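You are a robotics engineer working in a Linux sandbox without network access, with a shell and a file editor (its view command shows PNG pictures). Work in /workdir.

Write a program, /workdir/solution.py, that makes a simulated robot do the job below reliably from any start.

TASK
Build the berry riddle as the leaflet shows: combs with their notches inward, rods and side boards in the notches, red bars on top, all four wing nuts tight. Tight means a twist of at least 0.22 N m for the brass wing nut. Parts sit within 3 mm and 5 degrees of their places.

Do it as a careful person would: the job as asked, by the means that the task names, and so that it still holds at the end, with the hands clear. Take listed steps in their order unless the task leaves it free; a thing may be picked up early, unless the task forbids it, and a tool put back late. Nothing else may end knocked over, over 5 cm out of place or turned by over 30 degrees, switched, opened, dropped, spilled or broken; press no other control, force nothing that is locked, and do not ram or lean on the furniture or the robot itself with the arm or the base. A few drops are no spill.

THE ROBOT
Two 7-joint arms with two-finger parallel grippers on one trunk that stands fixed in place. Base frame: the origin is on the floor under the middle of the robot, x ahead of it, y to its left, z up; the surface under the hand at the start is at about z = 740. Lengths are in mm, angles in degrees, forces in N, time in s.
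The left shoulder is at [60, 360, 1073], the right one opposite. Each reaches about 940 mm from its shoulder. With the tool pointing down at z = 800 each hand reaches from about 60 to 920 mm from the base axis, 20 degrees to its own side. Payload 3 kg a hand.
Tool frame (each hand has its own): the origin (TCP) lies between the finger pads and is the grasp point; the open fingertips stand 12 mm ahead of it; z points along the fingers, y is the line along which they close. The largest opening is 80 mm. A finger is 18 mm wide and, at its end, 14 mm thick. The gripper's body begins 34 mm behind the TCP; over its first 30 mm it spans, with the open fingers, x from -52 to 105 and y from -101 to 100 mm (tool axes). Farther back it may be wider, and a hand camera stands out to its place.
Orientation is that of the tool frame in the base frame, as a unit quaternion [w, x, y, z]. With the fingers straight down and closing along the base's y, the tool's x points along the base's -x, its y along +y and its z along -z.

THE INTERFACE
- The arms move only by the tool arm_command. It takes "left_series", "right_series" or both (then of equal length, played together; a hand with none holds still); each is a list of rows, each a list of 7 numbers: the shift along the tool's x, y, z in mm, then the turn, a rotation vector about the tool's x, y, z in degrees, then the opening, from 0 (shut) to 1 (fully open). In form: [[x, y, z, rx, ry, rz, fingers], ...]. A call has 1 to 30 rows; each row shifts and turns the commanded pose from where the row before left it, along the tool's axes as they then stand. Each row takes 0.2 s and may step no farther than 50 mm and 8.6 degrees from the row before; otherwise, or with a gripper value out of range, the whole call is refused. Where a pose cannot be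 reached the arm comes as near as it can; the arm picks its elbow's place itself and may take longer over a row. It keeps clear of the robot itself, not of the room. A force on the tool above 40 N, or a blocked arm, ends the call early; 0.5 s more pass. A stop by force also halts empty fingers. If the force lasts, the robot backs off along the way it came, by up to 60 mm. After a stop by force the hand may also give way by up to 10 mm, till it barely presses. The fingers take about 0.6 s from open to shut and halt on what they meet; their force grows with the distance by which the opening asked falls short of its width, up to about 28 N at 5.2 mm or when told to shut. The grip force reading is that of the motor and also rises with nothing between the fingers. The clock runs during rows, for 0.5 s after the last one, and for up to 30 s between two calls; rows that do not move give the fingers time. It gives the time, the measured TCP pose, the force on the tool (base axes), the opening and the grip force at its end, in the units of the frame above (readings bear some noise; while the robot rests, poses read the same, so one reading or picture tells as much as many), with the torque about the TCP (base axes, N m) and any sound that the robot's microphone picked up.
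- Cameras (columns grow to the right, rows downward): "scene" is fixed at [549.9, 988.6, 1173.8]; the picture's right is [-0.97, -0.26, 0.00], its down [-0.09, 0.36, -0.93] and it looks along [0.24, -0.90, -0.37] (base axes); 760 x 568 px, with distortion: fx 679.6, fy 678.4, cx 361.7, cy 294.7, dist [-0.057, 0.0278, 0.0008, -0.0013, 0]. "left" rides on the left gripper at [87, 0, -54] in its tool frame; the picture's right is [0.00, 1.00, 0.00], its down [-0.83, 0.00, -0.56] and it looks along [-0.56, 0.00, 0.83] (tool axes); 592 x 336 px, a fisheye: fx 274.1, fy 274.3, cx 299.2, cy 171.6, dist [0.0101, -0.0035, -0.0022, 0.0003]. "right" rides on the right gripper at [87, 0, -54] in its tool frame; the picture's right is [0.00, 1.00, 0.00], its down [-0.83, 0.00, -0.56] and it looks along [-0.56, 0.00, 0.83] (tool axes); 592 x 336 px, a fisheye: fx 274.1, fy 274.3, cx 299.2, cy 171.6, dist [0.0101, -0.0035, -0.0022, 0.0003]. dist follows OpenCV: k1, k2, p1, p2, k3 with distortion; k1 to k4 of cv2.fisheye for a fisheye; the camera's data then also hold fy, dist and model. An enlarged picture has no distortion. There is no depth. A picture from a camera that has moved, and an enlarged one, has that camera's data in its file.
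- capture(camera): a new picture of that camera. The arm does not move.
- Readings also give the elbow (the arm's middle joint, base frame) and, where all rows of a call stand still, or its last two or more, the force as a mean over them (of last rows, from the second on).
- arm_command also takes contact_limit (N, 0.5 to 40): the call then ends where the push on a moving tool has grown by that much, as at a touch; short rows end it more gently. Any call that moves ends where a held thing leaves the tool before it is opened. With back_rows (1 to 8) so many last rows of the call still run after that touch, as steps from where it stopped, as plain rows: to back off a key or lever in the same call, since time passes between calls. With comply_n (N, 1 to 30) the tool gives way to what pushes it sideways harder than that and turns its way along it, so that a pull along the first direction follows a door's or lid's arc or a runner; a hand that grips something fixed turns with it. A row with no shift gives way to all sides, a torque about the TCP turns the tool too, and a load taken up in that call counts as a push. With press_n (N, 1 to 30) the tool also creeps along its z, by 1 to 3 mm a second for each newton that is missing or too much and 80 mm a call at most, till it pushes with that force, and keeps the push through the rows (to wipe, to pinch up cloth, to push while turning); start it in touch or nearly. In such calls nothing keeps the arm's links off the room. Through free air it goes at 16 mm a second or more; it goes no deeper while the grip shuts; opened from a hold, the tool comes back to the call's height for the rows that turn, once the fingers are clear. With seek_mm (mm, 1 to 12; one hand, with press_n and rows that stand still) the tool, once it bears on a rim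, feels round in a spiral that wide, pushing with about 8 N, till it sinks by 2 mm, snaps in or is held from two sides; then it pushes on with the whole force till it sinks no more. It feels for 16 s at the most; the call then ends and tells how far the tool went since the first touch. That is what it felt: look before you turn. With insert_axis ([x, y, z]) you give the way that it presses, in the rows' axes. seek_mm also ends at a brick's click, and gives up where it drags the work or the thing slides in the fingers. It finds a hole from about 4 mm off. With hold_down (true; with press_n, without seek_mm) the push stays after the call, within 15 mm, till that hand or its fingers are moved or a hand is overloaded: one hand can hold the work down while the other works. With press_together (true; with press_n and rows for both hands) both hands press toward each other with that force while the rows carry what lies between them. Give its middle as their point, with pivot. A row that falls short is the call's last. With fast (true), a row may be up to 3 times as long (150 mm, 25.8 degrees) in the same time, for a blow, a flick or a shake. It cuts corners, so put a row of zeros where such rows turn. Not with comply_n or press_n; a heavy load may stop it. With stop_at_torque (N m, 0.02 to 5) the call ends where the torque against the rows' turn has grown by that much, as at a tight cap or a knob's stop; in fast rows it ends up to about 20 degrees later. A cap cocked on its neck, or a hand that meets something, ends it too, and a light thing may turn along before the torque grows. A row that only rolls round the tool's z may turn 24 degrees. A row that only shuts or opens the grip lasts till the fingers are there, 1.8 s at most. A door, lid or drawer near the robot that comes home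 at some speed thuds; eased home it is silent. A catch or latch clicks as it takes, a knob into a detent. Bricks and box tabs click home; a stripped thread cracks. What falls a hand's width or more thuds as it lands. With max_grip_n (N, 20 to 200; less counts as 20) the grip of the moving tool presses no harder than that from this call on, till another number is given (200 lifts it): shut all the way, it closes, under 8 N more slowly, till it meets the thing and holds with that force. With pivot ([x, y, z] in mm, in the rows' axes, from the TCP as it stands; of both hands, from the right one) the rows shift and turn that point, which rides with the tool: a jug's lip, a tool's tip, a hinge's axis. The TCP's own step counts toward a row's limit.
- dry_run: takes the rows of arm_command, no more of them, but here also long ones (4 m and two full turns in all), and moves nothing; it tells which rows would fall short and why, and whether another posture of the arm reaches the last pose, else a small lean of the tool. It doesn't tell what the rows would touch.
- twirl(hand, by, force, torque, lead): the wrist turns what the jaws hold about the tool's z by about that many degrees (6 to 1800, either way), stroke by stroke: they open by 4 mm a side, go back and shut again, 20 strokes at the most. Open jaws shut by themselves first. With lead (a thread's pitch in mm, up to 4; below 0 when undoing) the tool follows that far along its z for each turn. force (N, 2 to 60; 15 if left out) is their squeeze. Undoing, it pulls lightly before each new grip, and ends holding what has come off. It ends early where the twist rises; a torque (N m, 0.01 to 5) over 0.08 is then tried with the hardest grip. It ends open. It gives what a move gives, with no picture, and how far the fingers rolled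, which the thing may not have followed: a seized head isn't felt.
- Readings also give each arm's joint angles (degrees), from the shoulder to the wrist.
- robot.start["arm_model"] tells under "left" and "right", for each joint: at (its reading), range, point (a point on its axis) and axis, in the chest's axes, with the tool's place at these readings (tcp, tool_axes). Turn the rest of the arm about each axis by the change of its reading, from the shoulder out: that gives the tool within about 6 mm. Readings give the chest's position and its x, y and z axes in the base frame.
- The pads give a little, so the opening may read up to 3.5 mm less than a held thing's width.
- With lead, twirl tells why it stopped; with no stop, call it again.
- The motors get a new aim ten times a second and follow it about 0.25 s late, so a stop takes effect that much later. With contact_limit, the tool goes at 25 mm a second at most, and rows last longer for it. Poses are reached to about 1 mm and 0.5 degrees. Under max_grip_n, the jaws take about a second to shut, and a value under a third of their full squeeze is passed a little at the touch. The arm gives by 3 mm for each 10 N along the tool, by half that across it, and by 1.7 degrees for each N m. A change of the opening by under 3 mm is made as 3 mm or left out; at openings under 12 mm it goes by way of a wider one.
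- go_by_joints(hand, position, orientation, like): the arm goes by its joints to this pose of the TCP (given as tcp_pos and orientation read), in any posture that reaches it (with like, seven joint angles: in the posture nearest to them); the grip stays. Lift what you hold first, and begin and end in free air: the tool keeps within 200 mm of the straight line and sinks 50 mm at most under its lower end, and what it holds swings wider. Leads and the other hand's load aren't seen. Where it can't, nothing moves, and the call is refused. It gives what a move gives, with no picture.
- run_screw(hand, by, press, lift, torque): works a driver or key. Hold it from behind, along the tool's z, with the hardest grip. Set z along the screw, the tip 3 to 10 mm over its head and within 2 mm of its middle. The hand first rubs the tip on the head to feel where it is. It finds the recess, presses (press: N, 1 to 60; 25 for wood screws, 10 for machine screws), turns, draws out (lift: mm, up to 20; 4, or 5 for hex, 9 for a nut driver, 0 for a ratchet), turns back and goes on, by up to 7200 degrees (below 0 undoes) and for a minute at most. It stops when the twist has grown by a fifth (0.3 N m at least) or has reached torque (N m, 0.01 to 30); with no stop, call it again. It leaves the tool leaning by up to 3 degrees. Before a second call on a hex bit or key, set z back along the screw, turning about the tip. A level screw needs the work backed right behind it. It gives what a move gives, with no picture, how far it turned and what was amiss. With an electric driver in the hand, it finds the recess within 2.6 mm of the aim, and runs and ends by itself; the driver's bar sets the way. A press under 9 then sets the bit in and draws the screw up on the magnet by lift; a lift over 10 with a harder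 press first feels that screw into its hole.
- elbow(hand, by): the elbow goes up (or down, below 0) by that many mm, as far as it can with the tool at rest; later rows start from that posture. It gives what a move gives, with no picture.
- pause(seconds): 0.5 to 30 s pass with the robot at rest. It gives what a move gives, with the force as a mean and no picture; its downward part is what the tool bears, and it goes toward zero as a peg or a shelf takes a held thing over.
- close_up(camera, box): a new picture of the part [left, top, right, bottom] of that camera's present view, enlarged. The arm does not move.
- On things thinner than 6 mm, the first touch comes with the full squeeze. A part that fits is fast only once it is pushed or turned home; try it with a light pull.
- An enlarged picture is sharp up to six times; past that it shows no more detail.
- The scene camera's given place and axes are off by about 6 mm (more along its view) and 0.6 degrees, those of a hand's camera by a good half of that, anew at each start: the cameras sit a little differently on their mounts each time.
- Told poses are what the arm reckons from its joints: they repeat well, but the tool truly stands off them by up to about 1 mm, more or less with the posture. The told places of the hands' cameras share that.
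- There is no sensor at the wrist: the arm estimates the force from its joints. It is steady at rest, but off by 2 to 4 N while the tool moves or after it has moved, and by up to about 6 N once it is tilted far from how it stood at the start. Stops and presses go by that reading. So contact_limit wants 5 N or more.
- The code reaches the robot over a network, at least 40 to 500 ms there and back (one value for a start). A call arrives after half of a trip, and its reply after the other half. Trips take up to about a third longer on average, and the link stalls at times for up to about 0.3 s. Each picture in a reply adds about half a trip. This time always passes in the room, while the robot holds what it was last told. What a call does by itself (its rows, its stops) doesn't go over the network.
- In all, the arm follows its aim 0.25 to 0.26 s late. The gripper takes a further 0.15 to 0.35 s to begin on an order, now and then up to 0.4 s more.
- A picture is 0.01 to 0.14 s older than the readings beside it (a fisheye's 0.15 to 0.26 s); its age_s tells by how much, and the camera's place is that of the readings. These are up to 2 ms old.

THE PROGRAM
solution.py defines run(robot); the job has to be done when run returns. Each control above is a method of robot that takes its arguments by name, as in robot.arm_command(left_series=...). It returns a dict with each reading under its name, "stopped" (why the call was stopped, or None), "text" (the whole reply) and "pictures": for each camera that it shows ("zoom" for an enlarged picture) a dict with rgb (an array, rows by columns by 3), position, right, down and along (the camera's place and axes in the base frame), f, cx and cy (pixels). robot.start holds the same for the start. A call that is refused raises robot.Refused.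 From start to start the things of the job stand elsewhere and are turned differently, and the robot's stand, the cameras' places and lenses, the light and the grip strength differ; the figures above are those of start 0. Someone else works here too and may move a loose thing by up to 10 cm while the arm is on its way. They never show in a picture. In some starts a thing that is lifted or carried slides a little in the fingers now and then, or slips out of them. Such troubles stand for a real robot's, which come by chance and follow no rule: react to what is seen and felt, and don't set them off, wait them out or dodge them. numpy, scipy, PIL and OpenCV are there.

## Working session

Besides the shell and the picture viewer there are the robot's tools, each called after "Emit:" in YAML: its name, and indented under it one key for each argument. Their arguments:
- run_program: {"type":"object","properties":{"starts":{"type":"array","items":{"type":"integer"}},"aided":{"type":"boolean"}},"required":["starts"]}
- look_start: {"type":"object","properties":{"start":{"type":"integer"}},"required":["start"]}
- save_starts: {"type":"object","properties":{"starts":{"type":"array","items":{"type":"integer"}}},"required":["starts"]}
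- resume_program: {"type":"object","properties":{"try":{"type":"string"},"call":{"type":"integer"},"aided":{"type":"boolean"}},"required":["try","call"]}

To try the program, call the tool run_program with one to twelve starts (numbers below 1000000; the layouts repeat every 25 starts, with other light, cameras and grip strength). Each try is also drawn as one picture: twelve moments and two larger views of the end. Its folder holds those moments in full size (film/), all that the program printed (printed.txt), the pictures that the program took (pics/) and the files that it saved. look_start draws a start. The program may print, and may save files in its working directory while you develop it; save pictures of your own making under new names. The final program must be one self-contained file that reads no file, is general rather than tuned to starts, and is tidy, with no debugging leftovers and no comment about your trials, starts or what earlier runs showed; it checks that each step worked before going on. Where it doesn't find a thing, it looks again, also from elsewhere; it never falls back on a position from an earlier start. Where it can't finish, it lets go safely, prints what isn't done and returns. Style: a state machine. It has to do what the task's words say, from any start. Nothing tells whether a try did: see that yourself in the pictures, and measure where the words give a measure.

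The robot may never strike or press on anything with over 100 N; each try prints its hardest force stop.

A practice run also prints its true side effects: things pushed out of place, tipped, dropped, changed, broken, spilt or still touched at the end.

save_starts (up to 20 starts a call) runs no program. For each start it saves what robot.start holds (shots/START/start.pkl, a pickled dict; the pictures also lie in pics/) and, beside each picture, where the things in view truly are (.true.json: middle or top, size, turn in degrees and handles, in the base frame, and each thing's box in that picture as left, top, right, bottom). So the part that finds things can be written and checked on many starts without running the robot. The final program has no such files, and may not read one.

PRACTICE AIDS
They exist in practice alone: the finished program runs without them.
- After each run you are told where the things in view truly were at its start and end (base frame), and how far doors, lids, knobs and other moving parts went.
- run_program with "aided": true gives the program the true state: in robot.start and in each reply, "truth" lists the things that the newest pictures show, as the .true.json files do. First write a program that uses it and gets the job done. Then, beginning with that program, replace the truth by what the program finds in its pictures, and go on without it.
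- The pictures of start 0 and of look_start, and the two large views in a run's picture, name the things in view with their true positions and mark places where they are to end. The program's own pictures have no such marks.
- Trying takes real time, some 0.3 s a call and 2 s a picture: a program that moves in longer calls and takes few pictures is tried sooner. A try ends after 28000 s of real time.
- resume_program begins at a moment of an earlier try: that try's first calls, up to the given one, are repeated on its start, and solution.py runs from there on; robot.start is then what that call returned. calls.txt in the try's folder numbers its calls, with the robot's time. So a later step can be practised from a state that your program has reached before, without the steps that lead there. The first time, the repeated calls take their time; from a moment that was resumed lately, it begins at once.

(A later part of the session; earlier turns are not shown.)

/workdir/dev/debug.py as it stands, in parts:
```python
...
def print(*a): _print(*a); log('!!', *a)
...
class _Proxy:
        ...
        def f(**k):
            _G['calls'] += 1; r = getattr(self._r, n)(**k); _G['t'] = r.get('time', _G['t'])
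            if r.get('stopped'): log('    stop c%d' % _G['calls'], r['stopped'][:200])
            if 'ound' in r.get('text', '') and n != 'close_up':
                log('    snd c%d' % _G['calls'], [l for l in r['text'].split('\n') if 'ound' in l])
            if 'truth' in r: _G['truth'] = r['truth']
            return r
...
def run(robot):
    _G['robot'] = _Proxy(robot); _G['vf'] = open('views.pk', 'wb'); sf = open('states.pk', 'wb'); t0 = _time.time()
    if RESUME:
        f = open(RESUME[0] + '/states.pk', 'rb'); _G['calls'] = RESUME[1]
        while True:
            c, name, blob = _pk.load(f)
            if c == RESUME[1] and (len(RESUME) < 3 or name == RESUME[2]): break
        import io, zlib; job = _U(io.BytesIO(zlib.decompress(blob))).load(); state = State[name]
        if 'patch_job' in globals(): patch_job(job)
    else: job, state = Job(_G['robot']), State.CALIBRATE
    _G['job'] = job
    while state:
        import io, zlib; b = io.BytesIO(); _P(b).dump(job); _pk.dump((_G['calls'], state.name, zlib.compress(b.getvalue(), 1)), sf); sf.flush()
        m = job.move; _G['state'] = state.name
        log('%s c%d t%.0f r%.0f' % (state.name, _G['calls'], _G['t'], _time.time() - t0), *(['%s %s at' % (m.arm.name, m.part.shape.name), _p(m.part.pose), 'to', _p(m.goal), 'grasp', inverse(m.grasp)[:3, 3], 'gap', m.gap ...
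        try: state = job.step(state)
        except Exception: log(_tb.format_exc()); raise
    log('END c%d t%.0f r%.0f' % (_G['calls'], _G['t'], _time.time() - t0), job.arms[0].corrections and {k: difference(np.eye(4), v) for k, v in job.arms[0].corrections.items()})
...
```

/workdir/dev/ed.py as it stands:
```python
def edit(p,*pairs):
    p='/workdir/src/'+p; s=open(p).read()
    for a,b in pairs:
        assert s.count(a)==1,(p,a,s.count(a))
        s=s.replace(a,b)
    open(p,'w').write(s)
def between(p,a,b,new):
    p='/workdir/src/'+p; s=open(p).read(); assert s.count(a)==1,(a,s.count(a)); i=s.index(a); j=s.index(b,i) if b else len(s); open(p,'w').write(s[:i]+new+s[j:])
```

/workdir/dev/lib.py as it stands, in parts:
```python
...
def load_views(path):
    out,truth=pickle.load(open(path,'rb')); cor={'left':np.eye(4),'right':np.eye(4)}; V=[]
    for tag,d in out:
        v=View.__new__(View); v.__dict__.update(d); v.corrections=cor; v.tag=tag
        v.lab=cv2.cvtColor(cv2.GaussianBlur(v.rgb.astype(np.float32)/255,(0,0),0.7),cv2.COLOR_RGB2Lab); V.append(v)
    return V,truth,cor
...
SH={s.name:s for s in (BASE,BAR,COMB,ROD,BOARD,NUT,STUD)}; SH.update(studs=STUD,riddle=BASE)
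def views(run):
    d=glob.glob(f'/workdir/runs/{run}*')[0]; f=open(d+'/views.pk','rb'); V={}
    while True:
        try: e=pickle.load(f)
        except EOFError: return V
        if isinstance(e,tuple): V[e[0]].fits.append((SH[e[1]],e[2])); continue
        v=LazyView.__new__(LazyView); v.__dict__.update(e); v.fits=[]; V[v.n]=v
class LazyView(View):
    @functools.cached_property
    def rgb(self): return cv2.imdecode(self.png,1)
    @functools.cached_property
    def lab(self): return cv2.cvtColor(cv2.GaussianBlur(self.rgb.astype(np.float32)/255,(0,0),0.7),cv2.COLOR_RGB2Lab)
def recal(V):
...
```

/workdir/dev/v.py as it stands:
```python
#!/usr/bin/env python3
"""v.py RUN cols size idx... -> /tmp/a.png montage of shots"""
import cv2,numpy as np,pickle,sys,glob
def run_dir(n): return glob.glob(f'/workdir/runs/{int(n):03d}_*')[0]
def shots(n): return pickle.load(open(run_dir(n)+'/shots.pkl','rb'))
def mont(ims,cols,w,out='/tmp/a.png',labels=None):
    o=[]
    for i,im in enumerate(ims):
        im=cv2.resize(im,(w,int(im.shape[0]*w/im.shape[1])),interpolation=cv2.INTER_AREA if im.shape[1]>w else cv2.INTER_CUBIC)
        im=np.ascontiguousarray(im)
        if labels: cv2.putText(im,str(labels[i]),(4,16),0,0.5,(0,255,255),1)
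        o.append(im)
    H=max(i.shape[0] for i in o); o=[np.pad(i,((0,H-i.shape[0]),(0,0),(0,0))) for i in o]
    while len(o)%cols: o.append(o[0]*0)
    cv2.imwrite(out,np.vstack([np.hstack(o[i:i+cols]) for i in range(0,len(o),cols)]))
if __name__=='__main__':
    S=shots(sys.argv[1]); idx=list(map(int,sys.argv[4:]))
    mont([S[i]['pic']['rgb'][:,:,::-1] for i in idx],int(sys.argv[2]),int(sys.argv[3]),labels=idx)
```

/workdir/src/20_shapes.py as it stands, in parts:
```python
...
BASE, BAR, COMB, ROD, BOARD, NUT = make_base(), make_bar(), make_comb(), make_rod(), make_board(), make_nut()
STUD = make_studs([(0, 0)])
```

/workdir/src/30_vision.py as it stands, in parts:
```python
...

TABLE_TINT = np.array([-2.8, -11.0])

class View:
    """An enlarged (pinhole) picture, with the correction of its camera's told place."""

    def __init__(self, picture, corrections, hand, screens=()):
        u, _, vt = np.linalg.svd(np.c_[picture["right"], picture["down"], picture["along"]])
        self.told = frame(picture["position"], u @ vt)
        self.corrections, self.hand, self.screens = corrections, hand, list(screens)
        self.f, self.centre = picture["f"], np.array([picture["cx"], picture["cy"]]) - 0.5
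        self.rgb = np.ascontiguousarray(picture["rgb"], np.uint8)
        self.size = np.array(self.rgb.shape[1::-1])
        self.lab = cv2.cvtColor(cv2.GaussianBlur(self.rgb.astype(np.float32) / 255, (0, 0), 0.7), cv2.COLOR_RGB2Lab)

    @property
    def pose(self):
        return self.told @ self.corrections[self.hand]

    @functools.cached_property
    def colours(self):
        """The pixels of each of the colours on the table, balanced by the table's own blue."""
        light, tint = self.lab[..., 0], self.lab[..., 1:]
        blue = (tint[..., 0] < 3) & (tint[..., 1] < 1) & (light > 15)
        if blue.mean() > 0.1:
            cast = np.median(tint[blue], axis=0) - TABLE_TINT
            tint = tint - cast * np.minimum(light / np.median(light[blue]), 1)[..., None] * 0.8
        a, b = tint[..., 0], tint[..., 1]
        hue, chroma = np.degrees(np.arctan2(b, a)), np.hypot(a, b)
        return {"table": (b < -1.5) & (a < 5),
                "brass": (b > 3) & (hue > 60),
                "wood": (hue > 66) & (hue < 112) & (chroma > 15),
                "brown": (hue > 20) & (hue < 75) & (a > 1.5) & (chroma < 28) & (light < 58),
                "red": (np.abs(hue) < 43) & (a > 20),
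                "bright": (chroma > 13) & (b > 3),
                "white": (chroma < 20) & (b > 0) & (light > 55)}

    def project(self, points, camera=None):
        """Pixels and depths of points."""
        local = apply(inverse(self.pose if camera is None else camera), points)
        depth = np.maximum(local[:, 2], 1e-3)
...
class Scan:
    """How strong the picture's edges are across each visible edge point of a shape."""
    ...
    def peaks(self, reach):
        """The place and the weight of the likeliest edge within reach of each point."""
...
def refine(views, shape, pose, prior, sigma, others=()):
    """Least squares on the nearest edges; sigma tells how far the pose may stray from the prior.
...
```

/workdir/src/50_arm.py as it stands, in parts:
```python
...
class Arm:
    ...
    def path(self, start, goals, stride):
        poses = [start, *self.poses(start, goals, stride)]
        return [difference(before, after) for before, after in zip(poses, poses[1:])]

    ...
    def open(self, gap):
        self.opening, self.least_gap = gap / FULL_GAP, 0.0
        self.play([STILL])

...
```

```bash
cd /workdir && cat src/50_arm.py
```

```text
# ---------------------------------------------------------------- the arms

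DOWN = frame(turn=np.diag([-1.0, 1.0, -1.0]))
MOUNT = frame((86.6, 0, -53.9), rotation((0, -34.2, 0)) @ np.c_[Y, -X, Z])
FULL_GAP = 80.0
STILL = np.zeros(6)
TRAVEL_Z = TABLE_Z + 145   # a carried part clears the studs
TRAVEL_X = 770.0           # and the leaflet
OUT_OF_REACH = "it did not get where it was sent"
EASY_POSTURE = [0, -15, 0, 135, 0, 60, 0]   # the joints' angles at home


class Setback(Exception):
    """A step did not go as planned."""


class Misjudged(Setback):
    """A part lies otherwise than the plan took it to."""


def tool_pose(x, y, z, yaw=0.0, pitch=0.0):
    """Fingers down; at yaw 0 the camera is on the robot's side, and pitch raises it."""
    return flat_pose(x, y, z, yaw) @ DOWN @ spin(y=pitch)


def heading(tool):
    return math.degrees(math.atan2(-tool[0, 1], tool[1, 1]))


class Arm:
    def __init__(self, robot, name, readings, corrections):
        self.robot, self.name, self.readings, self.corrections = robot, name, readings, corrections
        self.side = 1 if name == "left" else -1
        self.lens = robot.start["pictures"][name]
        model = robot.start["arm_model"][name]
        points = np.array(model["point"])
        self.shoulder = points[0] + robot.start["chest position"]
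        self.length = np.linalg.norm(points[3] - points[0]) + np.linalg.norm(points[4] - points[3])
        to_wrist = np.array(model["tool_axes"]) @ (points[4] - model["tcp"])
        self.wrist_back, self.wrist_aside = -to_wrist[2], math.hypot(*to_wrist[:2])
        self.roll_range = model["range"][6]
        self.opening = min(1.0, self.gap / FULL_GAP)
        self.home = tool_pose(430, 430 * self.side, 1060)
        self.aim = self.pose   # the pose that the arm was last told to take
        self.least_gap = 0.0   # while the fingers hold something

    def reading(self, name):
        return self.readings[f"{self.name}_{name}"]

    @property
    def pose(self):
        w, x, y, z = self.reading("orientation")
        return frame(self.reading("tcp_pos"), Rotation.from_quat([x, y, z, w]).as_matrix())

    @property
    def gap(self):
        return self.reading("finger_gap")

    @property
    def force(self):
        return np.array(self.reading("wrist_force"))

    @property
    def twist(self):
        """The torque against a clockwise turn, seen from above."""
        return self.reading("wrist_torque")[2]

    def azimuth(self, tool):
        x, y, _ = tool[:3, 3] - self.shoulder
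        return math.degrees(math.atan2(y, x))

    def roll(self, tool):
        """About how the wrist's last joint stands at a pose."""
        middle = np.mean(self.roll_range)
        return middle + wrap(self.side * (heading(tool) - self.azimuth(tool)) - middle)

    def slack(self, tool):
        """By how much a pose is within reach, in mm or degrees of the wrist's roll."""
        axis = tool[:3, 2]
        to_shoulder = self.shoulder - (tool[:3, 3] - self.wrist_back * axis)
        stretch = np.linalg.norm(to_shoulder - self.wrist_aside * unit(to_shoulder - axis * (axis @ to_shoulder)))
        roll = self.roll(tool)
        return min(self.length - stretch, stretch - 300, roll - self.roll_range[0] - 8, self.roll_range[1] - 8 - roll)

    def nearer(self, tool, by):
        return shift(*unit((self.shoulder - tool[:3, 3]) * (X + Y)) * by) @ tool

    def poses(self, start, goals, stride):
        """The poses, a row apart, that lead through the goals, turning the way that the wrist allows."""
        for goal in goals:
            swing = self.side * (self.roll(goal) - self.roll(start)) + self.azimuth(goal) - self.azimuth(start)
            lean = rotation_vector(inverse(spin(z=swing) @ start) @ goal)
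            count = max(distance(start, goal) / stride, (abs(swing) + np.linalg.norm(lean)) / 8)
            if start[2, 2] < -0.9999 and np.linalg.norm(lean) < 0.5:   # a row that only rolls may be longer
                count = min(count, max(distance(start, goal) / min(stride, 1.0), abs(swing) / 23))
            count = math.ceil(count - 1e-4)
            for share in np.arange(1, count + 1) / max(count, 1):
                turn = rotation(Z * swing * share) @ start[:3, :3] @ rotation(lean * share)
                yield frame(start[:3, 3] + share * (goal[:3, 3] - start[:3, 3]), turn)
            start = goal

    def path(self, start, goals, stride):
        poses = [start, *self.poses(start, goals, stride)]
        return [difference(before, after) for before, after in zip(poses, poses[1:])]

    def play(self, steps, **options):
        """Runs steps given in the tool's axes, and tells why they were stopped, if they were.

        The robot takes rows to a tenth of a millimetre, so each row makes up for the rounding of the last.
        """
        exact = self.aim
        for first in range(0, len(steps), 30):
            rows, aim = [], self.aim
            for step in steps[first:first + 30]:
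                exact = exact @ offset(step)
                row = difference(aim, exact).round(1)
                aim = aim @ offset(row)
                rows.append([*map(float, row), self.opening])
            reply = self.robot.arm_command(**{f"{self.name}_series": rows}, **options)
            self.readings.update(reply)
            stopped = reply["stopped"] or (OUT_OF_REACH if distance(aim, self.pose) > 6 else None)
            self.aim = self.pose if stopped else aim
            if self.gap < self.least_gap:
                self.least_gap = 0.0
                raise Setback(f"the part has slipped out of the {self.name} hand")
            if stopped:
                return stopped
        return None

    def go(self, *goals, gap=None, stride=45.0, rest=3, **options):
        if gap is not None:
            self.opening = gap / FULL_GAP
        return self.play(self.path(self.aim, goals, stride) + [STILL] * rest, **options)

    def crossing(self, leave, reach):
        """The corners of a way on the robot's side of the leaflet, along which the arm can make the turn."""
        ends = [shift(x=min(0, TRAVEL_X - pose[0, 3])) @ pose for pose in (leave, reach)]
        ways = ([self.nearer(pose, by) for pose in ends] for by in range(0, 200, 25))
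        return next((way for way in ways if min(map(self.slack, self.poses(way[0], way[1:], 45)), default=9) > 3), ends)

    def route(self, goal):
        """Up, across, and down to the goal."""
        height = max(TRAVEL_Z, min(self.aim[2, 3], goal[2, 3]))
        leave, reach = (at_height(pose, max(height, pose[2, 3])) for pose in (self.aim, goal))
        far = abs(leave[1, 3] - reach[1, 3]) > 60 or abs(wrap(heading(leave) - heading(reach))) > 20
        return [leave, *(self.crossing(leave, reach) if far else []), reach, goal]

    def travel(self, goal, gap=None, rest=3, tolerance=8):
        if gap is not None and self.aim[2, 3] < TRAVEL_Z - 1:
            self.travel(self.route(goal)[0], rest=0, tolerance=20)
        stopped = self.go(*self.route(goal), gap=gap, rest=rest)
        if stopped == OUT_OF_REACH:
            stopped = self.go(*self.route(goal), rest=rest)
        if stopped != OUT_OF_REACH or distance(self.pose, goal) > tolerance:
            self.demand(stopped)
        miss = difference(self.aim, self.pose)   # after a stop, the robot's aim is known only roughly
        if rest and np.linalg.norm(miss[3:]) > 1.5:
            self.aim = self.pose
        elif rest and np.linalg.norm(miss[:3]) > 1.2:
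            self.aim = frame(self.pose[:3, 3], self.aim[:3, :3])

    def wound_up(self):
        """In the course of many moves, the joints that turn along the arm may near their ends."""
        return np.abs(self.reading("joint angles"))[[0, 2, 4]].max() > 100

    def unwind(self):
        self.travel(self.home, tolerance=150)
        x, y, z, w = Rotation.from_matrix(self.home[:3, :3]).as_quat()
        with contextlib.suppress(self.robot.Refused):
            self.readings.update(self.robot.go_by_joints(hand=self.name, position=self.home[:3, 3].tolist(),
                                                         orientation=[float(part) for part in (w, x, y, z)], like=EASY_POSTURE))
            self.aim = self.home if distance(self.pose, self.home) < 3 else self.pose

    def demand(self, stopped):
        if stopped:
            raise Setback(f"the {self.name} hand was stopped: {stopped}")

    def align(self, goal, tolerance, arm_length=0.0):
        """Brings the tool to a pose more closely than one move does; it shakes off friction by a hop."""
        for gain in (0.8, 0.6, 0.5, 0.4, 0.4, 0.3, 0.3, 0.3):
            miss, turn = goal[:3, 3] - self.pose[:3, 3], wrap(heading(goal) - heading(self.pose))
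            if max(abs(miss @ goal[:3, 1]) + arm_length * abs(math.radians(turn)), 0.6 * np.linalg.norm(miss[:2])) < tolerance:
                break
            aim = frame(self.aim[:3, 3] + gain * miss, rotation(gain * turn * Z) @ self.aim[:3, :3])
            self.demand(self.play(self.path(self.aim, [raised(aim, 3)], 9) + self.path(raised(aim, 3), [aim], 1.6) + [STILL] * 3))

    def sink(self, by, stride, limit):
        """Goes straight down, gently; tells whether it met something on the way."""
        return self.go(raised(self.aim, -by), stride=stride, contact_limit=limit)

    def open(self, gap):
        self.opening, self.least_gap = gap / FULL_GAP, 0.0
        self.play([STILL])

    def shut(self, width):
        """Tells whether the fingers met something of this width."""
        self.open(0)
        met = width - 4 < self.gap < width + 1.5
        self.least_gap = width - 5 if met else 0.0
        return met

    def look(self, points, margin=10, screens=()):
        """An enlarged picture of the part of the view in which the points lie."""
        local = apply(inverse(self.pose @ MOUNT @ self.corrections[self.name]), points)
        angle = np.arctan2(np.hypot(local[:, 0], local[:, 1]), local[:, 2])
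        pixels = [self.lens["cx"], self.lens["cy"]] + self.lens["f"] * angle[:, None] * unit(local[:, :2])
        size = np.array(self.lens["rgb"].shape[1::-1])
        half = np.maximum(80, np.ptp(pixels, axis=0) / 2 + margin)
        middle = (pixels.min(0) + pixels.max(0)) / 2
        corners = np.r_[np.clip(middle - half, 0, size - 30), np.clip(middle + half, 30, size)]
        reply = self.robot.close_up(camera=self.name, box=[int(value) for value in corners])
        view = View(reply["pictures"]["zoom"], self.corrections, self.name, screens)
        view.tool = view.told @ inverse(MOUNT)
        view.screens.append((np.concatenate([HAND[:2], finger_boxes(self.gap)]) + [[-1.5], [1.5]], view.tool))
        return view
```

```bash
cd /workdir && cat src/40_survey.py; cat dev/surv.py
```

```text
# ---------------------------------------------------------------- finding the parts on the table

CELL = 2.0
GRID = np.stack(np.meshgrid(np.arange(440, 1100, CELL), np.arange(-760, 760, CELL), [TABLE_Z], indexing="ij"), -1)[:, :, 0]
CLUTTER_HEIGHT = 16.0

# The height of the top, and the rectangles (weight, length, width) that add up to that top and to its surround.
LOOKS = {
    BASE: (32, [(1, 258, 190), (-1, 216, 168)], [(1, 300, 232), (-1, 272, 204), (1, 190, 130)]),
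    BAR: (26, [(1, 190, 22)], [(1, 222, 46), (-1, 198, 30)]),
    COMB: (20, [(1, 190, 22)], [(1, 222, 46), (-1, 198, 30)]),
    BOARD: (26, [(1, 214, 6)], [(1, 286, 50), (-1, 254, 26)]),
    ROD: (14, [(1, 238, 6)], [(1, 282, 38), (-1, 254, 18)]),
    NUT: (12, [(1, 30, 6), (1, 14, 14)], [(1, 58, 42), (-1, 46, 26)]),
}
SEARCH_REACH = {BASE: [12, 12, 4, 0.7, 0.7, 3], BAR: [14, 10, 0, 0, 0, 3], COMB: [14, 10, 0, 0, 0, 3],
                BOARD: [20, 14, 0, 0, 0, 3], ROD: [12, 7, 7, 0, 2, 2], NUT: [6, 6, 0, 0, 0, 25]}
# The rolls at which a toppled part comes to rest; with its ends swapped, they give all the ways that it can lie.
TOPPLED = {BAR: (90,), BOARD: (90, 180), COMB: (90, 180, -90), NUT: (90, 122, 180)}


class Part:
    def __init__(self, shape, pose):
        self.shape, self.pose = shape, pose

    @property
    def solid(self):
        return self.shape.boxes, self.pose

    @property
    def points(self):
        return apply(self.pose, self.shape.skin)

    @property
    def astray(self):
        """Whether it has toppled, or rides on something."""
        return laid_level(self.shape, self.pose) is None


def joined(parts):
    """Parts that sit squarely on the first of them, as one shape in its frame."""
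    shape = Shape("riddle", None, 0)
    for part in parts:
        place = inverse(parts[0].pose) @ part.pose
        place[:3, :3] = place[:3, :3].round()
        edges, rounds = part.shape.edges[::2 if part.shape is BASE else 3] @ place[:3, :3].T, part.shape.rounds[::6]
        shape.add_edges(edges[:, 0] + place[:3, 3], *edges[:, 1:].transpose(1, 0, 2))
        shape.rounds = np.r_[shape.rounds, np.c_[apply(place, rounds[:, :3]), rounds[:, 3:6] @ place[:3, :3].T, rounds[:, 6]]]
        shape.cores = np.r_[shape.cores, np.sort(apply(place, part.shape.cores), axis=1)]
    return shape


def cells(points):
    """Where points lie on the grid."""
    index = np.round((points[..., :2] - GRID[0, 0, :2]) / CELL).astype(int)
    return tuple(np.clip(index, 0, np.array(GRID.shape[:2]) - 1).T)


def laid_level(shape, pose):
    """The pose lying level on the table, or a rod's on the rack; None where it is far from that."""
    heights = TABLE_Z + ROD_RADIUS + np.array([0, RACK_HEIGHT]) if shape is ROD else [TABLE_Z]
    z = min(heights, key=lambda height: abs(height - pose[2, 3]))
    level = abs(pose[2, 0]) < 0.05 and tilt_of(pose) < 8 or shape is NUT and tilt_of(pose) < 25
    return flat_pose(*pose[:2, 3], z, yaw_of(pose)) if level and abs(z - pose[2, 3]) < 4.5 else None


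def upright(shape, pose):
    """A rod's roll means nothing, and a bar is the same upside down."""
    if shape in (ROD, BAR) and pose[2, 2] < -0.7:
        pose = pose @ shape.rolled(180)
    return unrolled(pose) if shape is ROD else pose


def reach_in(axes, reach):
    """A reach that is given in some frame, in the nearest of these other axes."""
    return (np.reshape(reach, (2, 3)) @ np.abs(axes[:3, :3]).round()).ravel()


def locate(views, shape, guess, reach, others):
    """Fits a part that lies somewhere; one picture tells little of its height, so it is taken to lie level if it may."""
    found = fit(views, shape, guess, reach_in(spin(x=90 * round(roll_of(guess) / 90)), reach), others=others)
    level = laid_level(shape, found.pose)
    if level is not None:
        laid = refine(views, shape, level, level, [reach[0], reach[1], 0.03, 0, 0, reach[5]], others)
        if laid.support > found.support - 0.12:
            return laid
    return Fit(upright(shape, found.pose), found.support, found.points)


def seek(views, shape, pose):
    """Fits a thing that may have been pushed across the table, from where it was outward."""
    steps = itertools.product(range(-100, 101, 25), range(-100, 101, 25), (0, -11, 11, -22, 22))
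    best = Fit(pose)
    for x, y, yaw in sorted(steps, key=lambda step: math.hypot(*step[:2]) + 8 * abs(step[2])):
        found = fit(views, shape, pose @ flat_pose(x, y, 0, yaw), [16, 16, 0, 0, 0, 6])
        best = found if found.support > best.support and found.points > 200 else best
        if best.support > 0.68:
            break
    return best


def fit_on_stud(views, guess):
    """Fits a nut, whichever way its wings stand."""
    best = Fit(guess, 0.33)
    for turn in (0, -45, 45, 90):
        if best.support < 0.6:
            found = fit(views, NUT, guess @ spin(z=turn), [2, 2, 3, 0, 0, 25], [0.5, 0.5, 3, 0, 0, 25])
            best = found if found.support > best.support else best
    return best


def reconsider(views, shape, found, others):
    """Where the fit of a part is doubtful, it may lie on another of its faces."""
    best = found
    if 0.2 < found.support < 0.8 and shape in TOPPLED:
        middle = found.pose @ shift(*shape.spine[10])
        for roll, way in itertools.product((0, *TOPPLED[shape]), (0, 180)):
            other = locate(views, shape, shape.lying(middle @ spin(z=way), roll), SEARCH_REACH[shape], others)
            if other.support > max(best.support, found.support + 0.1) and other.points > found.points / 2:
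                best = other
    return best


def from_above(view, image, height=0.0):
    """An image of the view, laid on the grid at a height over the table."""
    pixels, depth = view.project(GRID.reshape(-1, 3) + height * Z)
    pixels[depth < 20] = -9
    return cv2.remap(image.astype(np.float32), pixels.reshape(*GRID.shape[:2], 2).astype(np.float32), None, cv2.INTER_LINEAR)


def cover(view, solids, margin):
    """The pixels that these solids cover."""
    mask = np.zeros(view.rgb.shape[:2], np.uint8)
    for boxes, pose in solids:
        for block in boxes:
            pixels, depth = view.project(apply(pose, corners(block + [[-margin], [margin]])))
            if depth.min() > 5:
                cv2.fillConvexPoly(mask, cv2.convexHull(np.clip(pixels, -9999, 9999).round().astype(np.int32)), 1)
    return mask > 0


def colour_share(views, colour, solid, others):
    """How much of what the views would show of a solid has a colour; None where they show too little of it."""
    hits = total = 0
    for view in views:
        boxes, pose = solid
        mask = cover(view, [(boxes[boxes[:, 1, 2] > 3], pose)], -0.5) & ~cover(view, others + view.screens, 0.5)
        hits, total = hits + view.colours[colour][mask].sum(), total + mask.sum()
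    return hits / total if total > 60 else None


def hull(mask):
    filled = np.zeros(mask.shape, np.uint8)
    if mask.any():
        cv2.fillConvexPoly(filled, cv2.convexHull(cv2.findNonZero(mask.astype(np.uint8))), 1)
    return filled > 0


def patches_of(mask, least):
    """The connected patches of at least so many cells."""
    labels, _ = ndimage.label(mask)
    return [labels == label for label in 1 + np.flatnonzero(np.bincount(labels.ravel())[1:] >= least)]


class Survey:
    """What a set of views from above tells of the table."""

    def __init__(self, views):
        self.views = views
        self.bare = np.any([from_above(view, view.colours["table"]) > 0.5 for view in views], axis=0)
        white = np.any([from_above(view, view.colours["white"] & ~cover(view, view.screens, 4)) > 0.5 for view in views], axis=0)
        nothing = np.zeros_like(self.bare)
        blue = ndimage.binary_closing(ndimage.binary_opening(self.bare, iterations=2), iterations=3)
        self.table = hull(max(patches_of(blue, 500), key=np.sum, default=nothing))
        self.inner = ndimage.binary_erosion(self.table, iterations=5)
        white = ndimage.binary_opening(white & ~self.bare & ndimage.binary_dilation(self.table, iterations=15), iterations=2)
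        self.leaflet = hull(max(patches_of(white, 300), key=lambda patch: GRID[patch, 0].mean(), default=nothing))

    def clutter(self, known):
        """The cells on which something stands that is none of the known parts: the rods' rack, say."""
        solids = [part.solid for part in known]
        strange = np.any([from_above(view, view.colours["bright"] & ~cover(view, solids + view.screens, 3.0), CLUTTER_HEIGHT) > 0.5
                          for view in self.views], axis=0)
        strange = ndimage.binary_opening(strange & self.inner & ~self.bare & ~self.leaflet, np.ones((4, 4)))
        return ndimage.binary_closing(strange, np.ones((13, 13)))

    def candidates(self, view, shape, known):
        """Places where one view shows a patch of the shape's size and colour, as (score, pose)."""
        height, inside, around = LOOKS[shape]
        valid = from_above(view, ~cover(view, view.screens + [part.solid for part in known], 1.0), height)
        valid *= from_above(view, np.ones(view.rgb.shape[:2]), height) > 0.99
        shown = from_above(view, view.colours[shape.colour], height) * valid * (self.table & ~self.leaflet)
        patches = ndimage.binary_opening(shown > 0.5, np.ones((3, 3))) | (shape is BOARD) & (shown > 0.5)
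        area = sum(weight * length * width for weight, length, width in inside) / CELL ** 2
        if patches.sum() < 0.3 * area:
            return []
        centre, radius = cv2.minEnclosingCircle(cv2.findNonZero(patches.astype(np.uint8)))
        half, both, found = int(radius) + 20, np.dstack([shown, valid]), []
        for yaw in np.arange(0, 180, 15.0 if shape is NUT else 2.5 if shape in (ROD, BOARD) else 4.0):
            c, s = math.cos(math.radians(yaw)), math.sin(math.radians(yaw))
            turn = np.array([[s, c], [c, -s]])
            to_grid = np.c_[turn, centre - turn @ [half, half]]
            turned = cv2.warpAffine(both, to_grid, (2 * half, 2 * half), flags=cv2.INTER_LINEAR | cv2.WARP_INVERSE_MAP)
            top, rim = (sum(weight * cv2.boxFilter(turned, -1, (int(length / CELL), int(width / CELL)), normalize=False)
                            for weight, length, width in rectangles) for rectangles in (inside, around))
            score = top[..., 0] / (0.5 * np.maximum(top[..., 1], 0.5 * area) + 0.5 * area)
            score -= (4 if shape is NUT else 1) * (rim[..., 0] + 2) / (rim[..., 1] + 2)
            for row, column in np.argwhere((score > 0.4) & (score >= cv2.dilate(score, np.ones((9, 21))))):
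                j, i = to_grid @ [column, row, 1]
                z = TABLE_Z + (12 if shape is ROD else 0)
                found.append((score[row, column], flat_pose(*(GRID[0, 0, :2] + CELL * np.array([i, j])), z, yaw)))
        return found

    def match(self, shape, guess, others):
        """The shape fitted near a guess, and a score for it."""
        ways = (0, 180) if shape is COMB else (0,)
        best = max((locate(self.views, shape, guess @ spin(z=way), SEARCH_REACH[shape], others) for way in ways),
                   key=lambda found: found.support)
        share = colour_share(self.views, shape.colour, (shape.cores, best.pose), others) or 0.0
        doubt = 0.15 if Part(shape, best.pose).astray else 0.0
        if shape is ROD and best.pose[2, 3] < TABLE_Z + RACK_HEIGHT:   # a board that is seen on edge looks much like it
            doubt = max(doubt, 0.1)
        return (best.support - doubt) * min(1.0, share / 0.6) * self.inner[cells(best.pose[:3, 3])], best

    def find(self, wanted, known, earlier=()):
        """Finds so many more parts of each shape, besides the known ones; it also tries where some were seen earlier."""
        found = []
        for group in ((BASE,), (BAR,), (COMB,), (BOARD, ROD), (NUT,)):
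            shapes = [shape for shape in group if shape in wanted]
            matches, others = [], [part.solid for part in known + found]
            for shape in shapes:
                hints = [part.pose for part in earlier if part.shape is shape and rests(part, known + [p for p in earlier if p is not part])]
                tried = []
                places = [place for view in self.views for place in self.candidates(view, shape, known + found)]
                for _, guess in sorted(places, key=lambda place: -place[0]):
                    if len(tried) < 4 + sum(2 * wanted[s] for s in shapes) and not any(alike(guess, pose) for pose in tried):
                        tried.append(guess)
                tried = hints + [guess for guess in tried if not any(alike(guess, hint, 9) for hint in hints)]
                for score, best in (self.match(shape, guess, others) for guess in tried):
                    matches.append((score + 0.1 * any(alike(best.pose, hint) for hint in hints), best, shape))
            for score, best, shape in sorted(matches, key=lambda match: -match[0]):
                if (score > 0.5 and sum(other.shape is shape for other in found) < wanted[shape]
                        and (shape is BASE or has_room(Part(shape, best.pose), known + found))):
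                    found.append(Part(shape, reconsider(self.views, shape, best, others).pose))
        return found


def alike(a, b, length=25):
    along, across = np.abs(difference(a, b)[:2])
    return along < length and across < 14 and (abs(wrap(yaw_of(a) - yaw_of(b), 180)) < 9 or along < 10)


def overlap(a, b):
    """Whether one part would reach into another."""
    into = inverse(b.pose) @ a.pose
    return ((box_distance(apply(into, a.shape.skin), b.shape.boxes) < -2.5).mean() > 0.04
            or a.shape is not BASE and (box_distance(apply(into, a.shape.spine), b.shape.boxes) < 3).mean() > 0.15)


def has_room(part, others):
    return part.points[:, 2].min() > TABLE_Z - 4 and not any(overlap(part, other) or overlap(other, part) for other in others)


def rests(part, others):
    """Whether the table, the rack or the other parts bear a part on both sides of its middle."""
    points = part.points
    borne = points[:, 2] < TABLE_Z + RACK_HEIGHT + 5
    for other in others:
        borne |= box_distance(apply(inverse(other.pose), points), other.shape.boxes) < 6
    along = part.shape.skin[borne, 0]
    return along.min(initial=99) < 20 and along.max(initial=-99) > -20


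# surv.py RUN call... : replays SURVEY states (call = the state's call number)
from lib import *
import sys,time
run=sys.argv[1]; V=views(run)
for c in map(int,sys.argv[2:]):
    j=job_at(run,c,'SURVEY'); vs=[v for v in V.values() if v.call>c][:4]
    for v in vs: v.corrections=j.arms[0].corrections
    earlier=j.bench.loose; j.bench.loose=[]; S=Survey(vs); t=time.time(); M=S.match; sc={}
    def m(shape,g,o):
        r=M(shape,g,o); sc[id(r[1].pose)]=(r[0],r[1].support,r[1]); return r
    S.match=m; r=S.find(j.bench.missing(),j.bench.built,earlier); j.bench.loose=r
    T=[t for t in vs[-1].truth or []]+[t for t in vs[0].truth or []]
    def err(p):
        c=apply(p.pose,p.shape.spine[10]); return min([np.linalg.norm(c[:2]-t['centre'][:2]) for v in vs for t in v.truth or [] if NAMES.get(t['name']) is p.shape],default=-1)
    print(c,'v',vs[0].n,'%.0fs'%(time.time()-t),'missing',{k.name:v for k,v in j.bench.missing().items()},'; '.join('%s %.0f %.0f %.0f t%.0f s%.2f e%.0f'%(p.shape.name,*p.pose[:3,3],tilt_of(p.pose),sc.get(id(p.pose),[-1])[0],err(p)) for p in r if p.astray or err(p)>4 and p.shape is not NUT or sc.get(id(p.pose),[-1])[0]<0.65))
```

```bash
cd /workdir && cp -r src old/src_ctx8 && cat > /tmp/c2.py <<'E'
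from lib import *
import collections
def colours_with(self,cast):
    light, tint = self.lab[..., 0], self.lab[..., 1:]
    tint = tint - cast[1:] * np.minimum(light / cast[0], 1)[..., None] * 0.8
    a, b = tint[..., 0], tint[..., 1]
    hue, chroma = np.degrees(np.arctan2(b, a)), np.hypot(a, b)
    return {"table": (b < -1.5) & (a < 5),
            "brass": (b > 3) & (hue > 60),
            "wood": (hue > 66) & (hue < 112) & (chroma > 15),
            "brown": (hue > 20) & (hue < 75) & (a > 1.5) & (chroma < 28) & (light < 58),
            "red": (np.abs(hue) < 43) & (a > 20),
            "bright": (chroma > 13) & (b > 3),
            "white": (chroma < 20) & (b > 0) & (light > 55)}
def cast_of(v):
    blue=(v.lab[...,1]<3)&(v.lab[...,2]<1)&(v.lab[...,0]>15)
    return np.median(v.lab[blue],axis=0)-[0,*TABLE_TINT]
for run in sys.argv[1:]:
    V=views(run); C={}; D=collections.defaultdict(list)
    for i,v in V.items():
        if v.hand not in C: C[v.hand]=cast_of(v)
        for shape,pose in v.fits[-1:] if v.state not in('AIM',) else v.fits[:1]:
            if shape in(BASE,STUD): continue
            r=[]
            for mode in (0,1):
                v.__dict__.pop('colours',None)
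                if mode: v.__dict__['colours']=colours_with(v,C[v.hand])
                others=[(SH[n].boxes,p) for n,p in v.parts if np.linalg.norm(p[:3,3]-pose[:3,3])>8 and n!=v.part] if v.state in('CHECK',) else []
                s=Scan(v,shape,pose,others)
                if len(s.points)<10: break
                pl,w=s.peaks(2); r.append(((abs(pl)<1.2)&(w>0.2)).mean())
            if len(r)==2: D[shape.name,v.state].append(r)
        for k in('lab','rgb','colours'): v.__dict__.pop(k,None)
    print(run,'; '.join('%s/%s %+.2f[%+.2f,%+.2f]'%(k[0],k[1][:3],np.mean(np.diff(r)),np.min(np.diff(r)),np.max(np.diff(r))) for k,r in D.items() if abs(np.diff(r)).max()>0.05))
E
(./py /tmp/c2.py 033_start77 033_start72 033_start74 033_start76 032_start62 032_start63 032_start57 > /tmp/o1 &  ./py /tmp/c2.py 032_start64 032_start65 032_start66 032_start67 032_start68 032_start70 032_start59 > /tmp/o2; wait); cat /tmp/o1 /tmp/o2
```

```text
033_start77 rod/AIM +0.19[+0.00,+0.35]; rod/ENT +0.19[+0.00,+0.32]
033_start72 rod/PIC -0.01[-0.16,+0.00]; rod/ENT -0.03[-0.10,+0.00]
033_start74 
033_start76 rod/PIC +0.00[-0.00,+0.06]; rod/AIM +0.01[-0.01,+0.10]
032_start62 rod/AIM +0.00[-0.04,+0.05]; rod/ENT +0.02[+0.00,+0.15]
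032_start63 
032_start57 rod/AIM +0.02[-0.02,+0.11]; rod/ENT +0.02[-0.02,+0.10]; board/CHE -0.07[-0.09,-0.06]
032_start64 rod/AIM +0.02[-0.01,+0.11]; rod/ENT +0.00[-0.03,+0.07]
032_start65 rod/AIM +0.02[+0.00,+0.06]; rod/ENT +0.01[+0.00,+0.06]
032_start66 rod/AIM -0.01[-0.08,+0.00]; rod/ENT -0.01[-0.07,+0.00]
032_start67 
032_start68 
032_start70 rod/AIM +0.02[+0.00,+0.09]; rod/ENT +0.02[-0.01,+0.10]
032_start59 rod/AIM +0.01[+0.00,+0.05]
```

```bash
cd /workdir && python3 - <<'E'
import sys; sys.path.insert(0,'dev')
from ed import *
edit('30_vision.py',
('TABLE_TINT = np.array([-2.8, -11.0])','TABLE_TINT = np.array([0, -2.8, -11.0])'),
('def __init__(self, picture, corrections, hand, screens=()):','def __init__(self, picture, corrections, hand, usual_cast):'),
('self.corrections, self.hand, self.screens = corrections, hand, list(screens)','self.corrections, self.hand, self.usual_cast, self.screens = corrections, hand, usual_cast, []'),
('''    @functools.cached_property
    def colours(self):
        """The pixels of each of the colours on the table, balanced by the table's own blue."""
        light, tint = self.lab[..., 0], self.lab[..., 1:]
        blue = (tint[..., 0] < 3) & (tint[..., 1] < 1) & (light > 15)
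        if blue.mean() > 0.1:
            cast = np.median(tint[blue], axis=0) - TABLE_TINT
            tint = tint - cast * np.minimum(light / np.median(light[blue]), 1)[..., None] * 0.8
        a, b = tint[..., 0], tint[..., 1]
''','''    @functools.cached_property
    def cast(self):
        """The table's lightness, and how the camera tints it; where grey passes for its blue, the usual cast holds."""
        light, a, b = self.lab.transpose(2, 0, 1)
        blue = (a < 3) & (b < 1) & (light > 15)
        casts = [np.median(self.lab[blue], axis=0) - TABLE_TINT if blue.mean() > 0.1 else None, self.usual_cast]
        return min((cast for cast in casts if cast is not None), key=lambda cast: cast[2], default=np.array([50.0, 0, 0]))

    @functools.cached_property
    def colours(self):
        """The pixels of each of the colours on the table."""
        light = self.lab[..., 0]
        a, b = (self.lab[..., channel] - 0.8 * self.cast[channel] * np.minimum(light / self.cast[0], 1) for channel in (1, 2))
'''))
edit('50_arm.py',
('''        self.least_gap = 0.0   # while the fingers hold something
''','''        self.least_gap = 0.0   # while the fingers hold something
        self.cast = None       # of its camera, at the first look over the table
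'''),
('def look(self, points, margin=10, screens=()):','def look(self, points, margin=10):'),
('''        view = View(reply["pictures"]["zoom"], self.corrections, self.name, screens)
''','''        view = View(reply["pictures"]["zoom"], self.corrections, self.name, self.cast)
        self.cast = view.cast if self.cast is None else self.cast
'''))
E
grep -n "screens\|\.look(" src/*.py | grep -n "look(.*screens" ; python3 - <<'E'
import re
s=open('/workdir/dev/lib.py').read()
s=s.replace("""        except EOFError: return V
""","""        except EOFError:
            first={}
            for v in V.values():
                if 'usual_cast' not in v.__dict__:
                    v.usual_cast=first.get(v.hand)
                    if v.hand not in first: first[v.hand]=v.cast
            return V
""")
s=s.replace("v=View.__new__(View); v.__dict__.update(d); v.corrections=cor; v.tag=tag","v=View.__new__(View); v.__dict__.update(d); v.corrections=cor; v.tag=tag; v.usual_cast=None")
open('/workdir/dev/lib.py','w').write(s)
s=open('/workdir/dev/debug.py').read()
s=s.replace("        if 'patch_job' in globals()","        for a in job.arms: a.__dict__.setdefault('cast', None)\n        if 'patch_job' in globals()")
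open('/workdir/dev/debug.py','w').write(s)
s=open('/tmp/c2.py').read()
s=s.replace("if mode: v.__dict__['colours']=colours_with(v,C[v.hand])","""if not mode:
                    blue=(v.lab[...,1]<3)&(v.lab[...,2]<1)&(v.lab[...,0]>15)
                    v.__dict__['colours']=colours_with(v,cast_of(v) if blue.mean()>0.1 else np.array([50.,0,0]))""").replace("-[0,*TABLE_TINT]","-TABLE_TINT")
open('/tmp/c2.py','w').write(s)
E
(./py /tmp/c2.py 033_start77 033_start72 033_start74 033_start76 032_start62 032_start63 032_start57 > /tmp/o1 &  ./py /tmp/c2.py 032_start64 032_start65 032_start66 032_start67 032_start68 032_start70 032_start59 > /tmp/o2; wait); cat /tmp/o1 /tmp/o2
```

```text
033_start77 rod/AIM +0.19[+0.00,+0.35]; rod/ENT +0.19[+0.00,+0.32]
033_start72 rod/PIC -0.01[-0.16,+0.00]; rod/ENT -0.02[-0.10,+0.00]
033_start74 
033_start76 rod/PIC +0.00[+0.00,+0.06]; rod/AIM +0.01[-0.01,+0.10]
032_start62 rod/AIM +0.02[+0.00,+0.05]; rod/ENT +0.02[+0.00,+0.15]
032_start63 
032_start57 rod/AIM +0.02[-0.02,+0.11]; rod/ENT +0.02[-0.02,+0.10]
032_start64 rod/AIM +0.02[-0.01,+0.11]; rod/ENT +0.00[-0.03,+0.07]
032_start65 rod/AIM +0.02[+0.00,+0.06]; rod/ENT +0.01[+0.00,+0.06]
032_start66 rod/AIM -0.01[-0.08,+0.00]; rod/ENT -0.01[-0.07,+0.00]
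032_start67 
032_start68 
032_start70 rod/AIM +0.02[+0.00,+0.09]; rod/ENT +0.02[+0.00,+0.10]
032_start59 rod/AIM +0.01[+0.00,+0.05]
```

```bash
cd /workdir && cat > /tmp/c3.py <<'E'
from lib import *
import collections
for run in sys.argv[1:]:
    V=views(run); D=collections.defaultdict(list)
    for i,v in V.items():
        if v.held is None or v.state not in('AIM','ENTER','PICK','PARK') or not v.fits: continue
        shape=SH[v.part]; P=[p for s,p in v.fits if s is shape]
        if shape is COMB and v.state=='AIM': P=P[:1]
        best=max((refine([v],shape,p,p,[1,.5,1,.5,1,.5]) for p in P[:2]),key=lambda f:f.support,default=None)
        if best: D[shape.name].append((round(best.support,2),i))
        for k in('lab','rgb','colours'): v.__dict__.pop(k,None)
    print(run,'; '.join('%s %s'%(k,sorted(r)[:2]) for k,r in D.items()))
E
(./py /tmp/c3.py 033_start77 033_start72 033_start74 033_start76 032_start62 032_start63 032_start57 > /tmp/o1 &  ./py /tmp/c3.py 032_start64 032_start65 032_start66 032_start67 032_start68 032_start70 032_start59 > /tmp/o2; wait); cat /tmp/o1 /tmp/o2
```

```text
033_start77 board [(0.78, 22), (0.81, 23)]; comb [(0.74, 44), (0.77, 34)]; rod [(0.64, 61), (0.65, 74)]; bar [(0.89, 163), (0.92, 171)]; nut [(0.61, 272), (0.62, 243)]
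033_start72 board [(0.93, 280), (0.96, 23)]; comb [(0.74, 44), (0.75, 42)]; rod [(0.77, 132), (0.77, 244)]; bar [(0.89, 309), (0.9, 302)]; nut [(0.52, 346), (0.54, 372)]
033_start74 nut [(0.55, 231), (0.56, 230)]; board [(0.87, 165), (0.87, 173)]; comb [(0.76, 60), (0.77, 72)]; rod [(0.89, 81), (0.93, 98)]; bar [(0.84, 182), (0.86, 207)]
033_start76 board [(0.87, 18), (0.9, 22)]; comb [(0.66, 42), (0.66, 44)]; rod [(0.85, 146), (0.9, 121)]; bar [(0.65, 233), (0.69, 231)]; nut [(0.56, 279), (0.58, 272)]
032_start62 rod [(0.83, 225), (0.83, 241)]; board [(0.93, 296), (0.93, 297)]; comb [(0.44, 73), (0.44, 151)]; bar [(0.85, 305), (0.86, 306)]; nut [(0.61, 339), (0.61, 351)]
032_start63 board [(0.86, 122), (0.86, 123)]; comb [(0.79, 42), (0.79, 50)]; rod [(0.97, 104), (0.98, 67)]; bar [(0.9, 147), (0.91, 148)]; nut [(0.5, 191), (0.54, 188)]
032_start57 board [(0.87, 109), (0.91, 22)]; comb [(0.75, 37), (0.77, 36)]; rod [(0.93, 61), (0.94, 90)]; bar [(0.85, 125), (0.85, 126)]; nut [(0.56, 170), (0.57, 164)]
032_start64 board [(0.92, 106), (0.94, 22)]; comb [(0.58, 42), (0.67, 45)]; rod [(0.82, 69), (0.82, 77)]; bar [(0.85, 134), (0.86, 125)]; nut [(0.55, 172), (0.56, 166)]
032_start65 board [(0.93, 22), (0.93, 106)]; comb [(0.76, 44), (0.78, 45)]; rod [(0.98, 77), (0.98, 93)]; bar [(0.76, 140), (0.78, 143)]; nut [(0.61, 167), (0.66, 160)]
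032_start66 board [(0.9, 116), (0.9, 124)]; comb [(0.66, 51), (0.7, 47)]; rod [(0.83, 84), (0.87, 68)]; bar [(0.9, 140), (0.91, 133)]; nut [(0.53, 184), (0.58, 176)]
032_start67 board [(0.92, 106), (0.94, 17)]; comb [(0.83, 42), (0.84, 34)]; rod [(0.93, 77), (0.96, 101)]; bar [(0.89, 135), (0.9, 134)]; nut [(0.59, 201), (0.63, 177)]
032_start68 board [(0.87, 127), (0.87, 128)]; comb [(0.63, 34), (0.67, 36)]; rod [(0.8, 85), (0.86, 84)]; bar [(0.9, 137), (0.95, 136)]; nut [(0.61, 175), (0.62, 166)]
032_start70 board [(0.94, 23), (0.95, 22)]; comb [(0.82, 52), (0.83, 50)]; rod [(0.88, 100), (0.98, 61)]; bar [(0.85, 134), (0.87, 133)]; nut [(0.58, 191), (0.63, 193)]
032_start59 board [(0.94, 18), (0.97, 17)]; comb [(0.75, 44), (0.8, 45)]; rod [(1.0, 50), (1.0, 52)]; bar [(0.9, 126), (0.94, 125)]; nut [(0.54, 172), (0.63, 168)]
```

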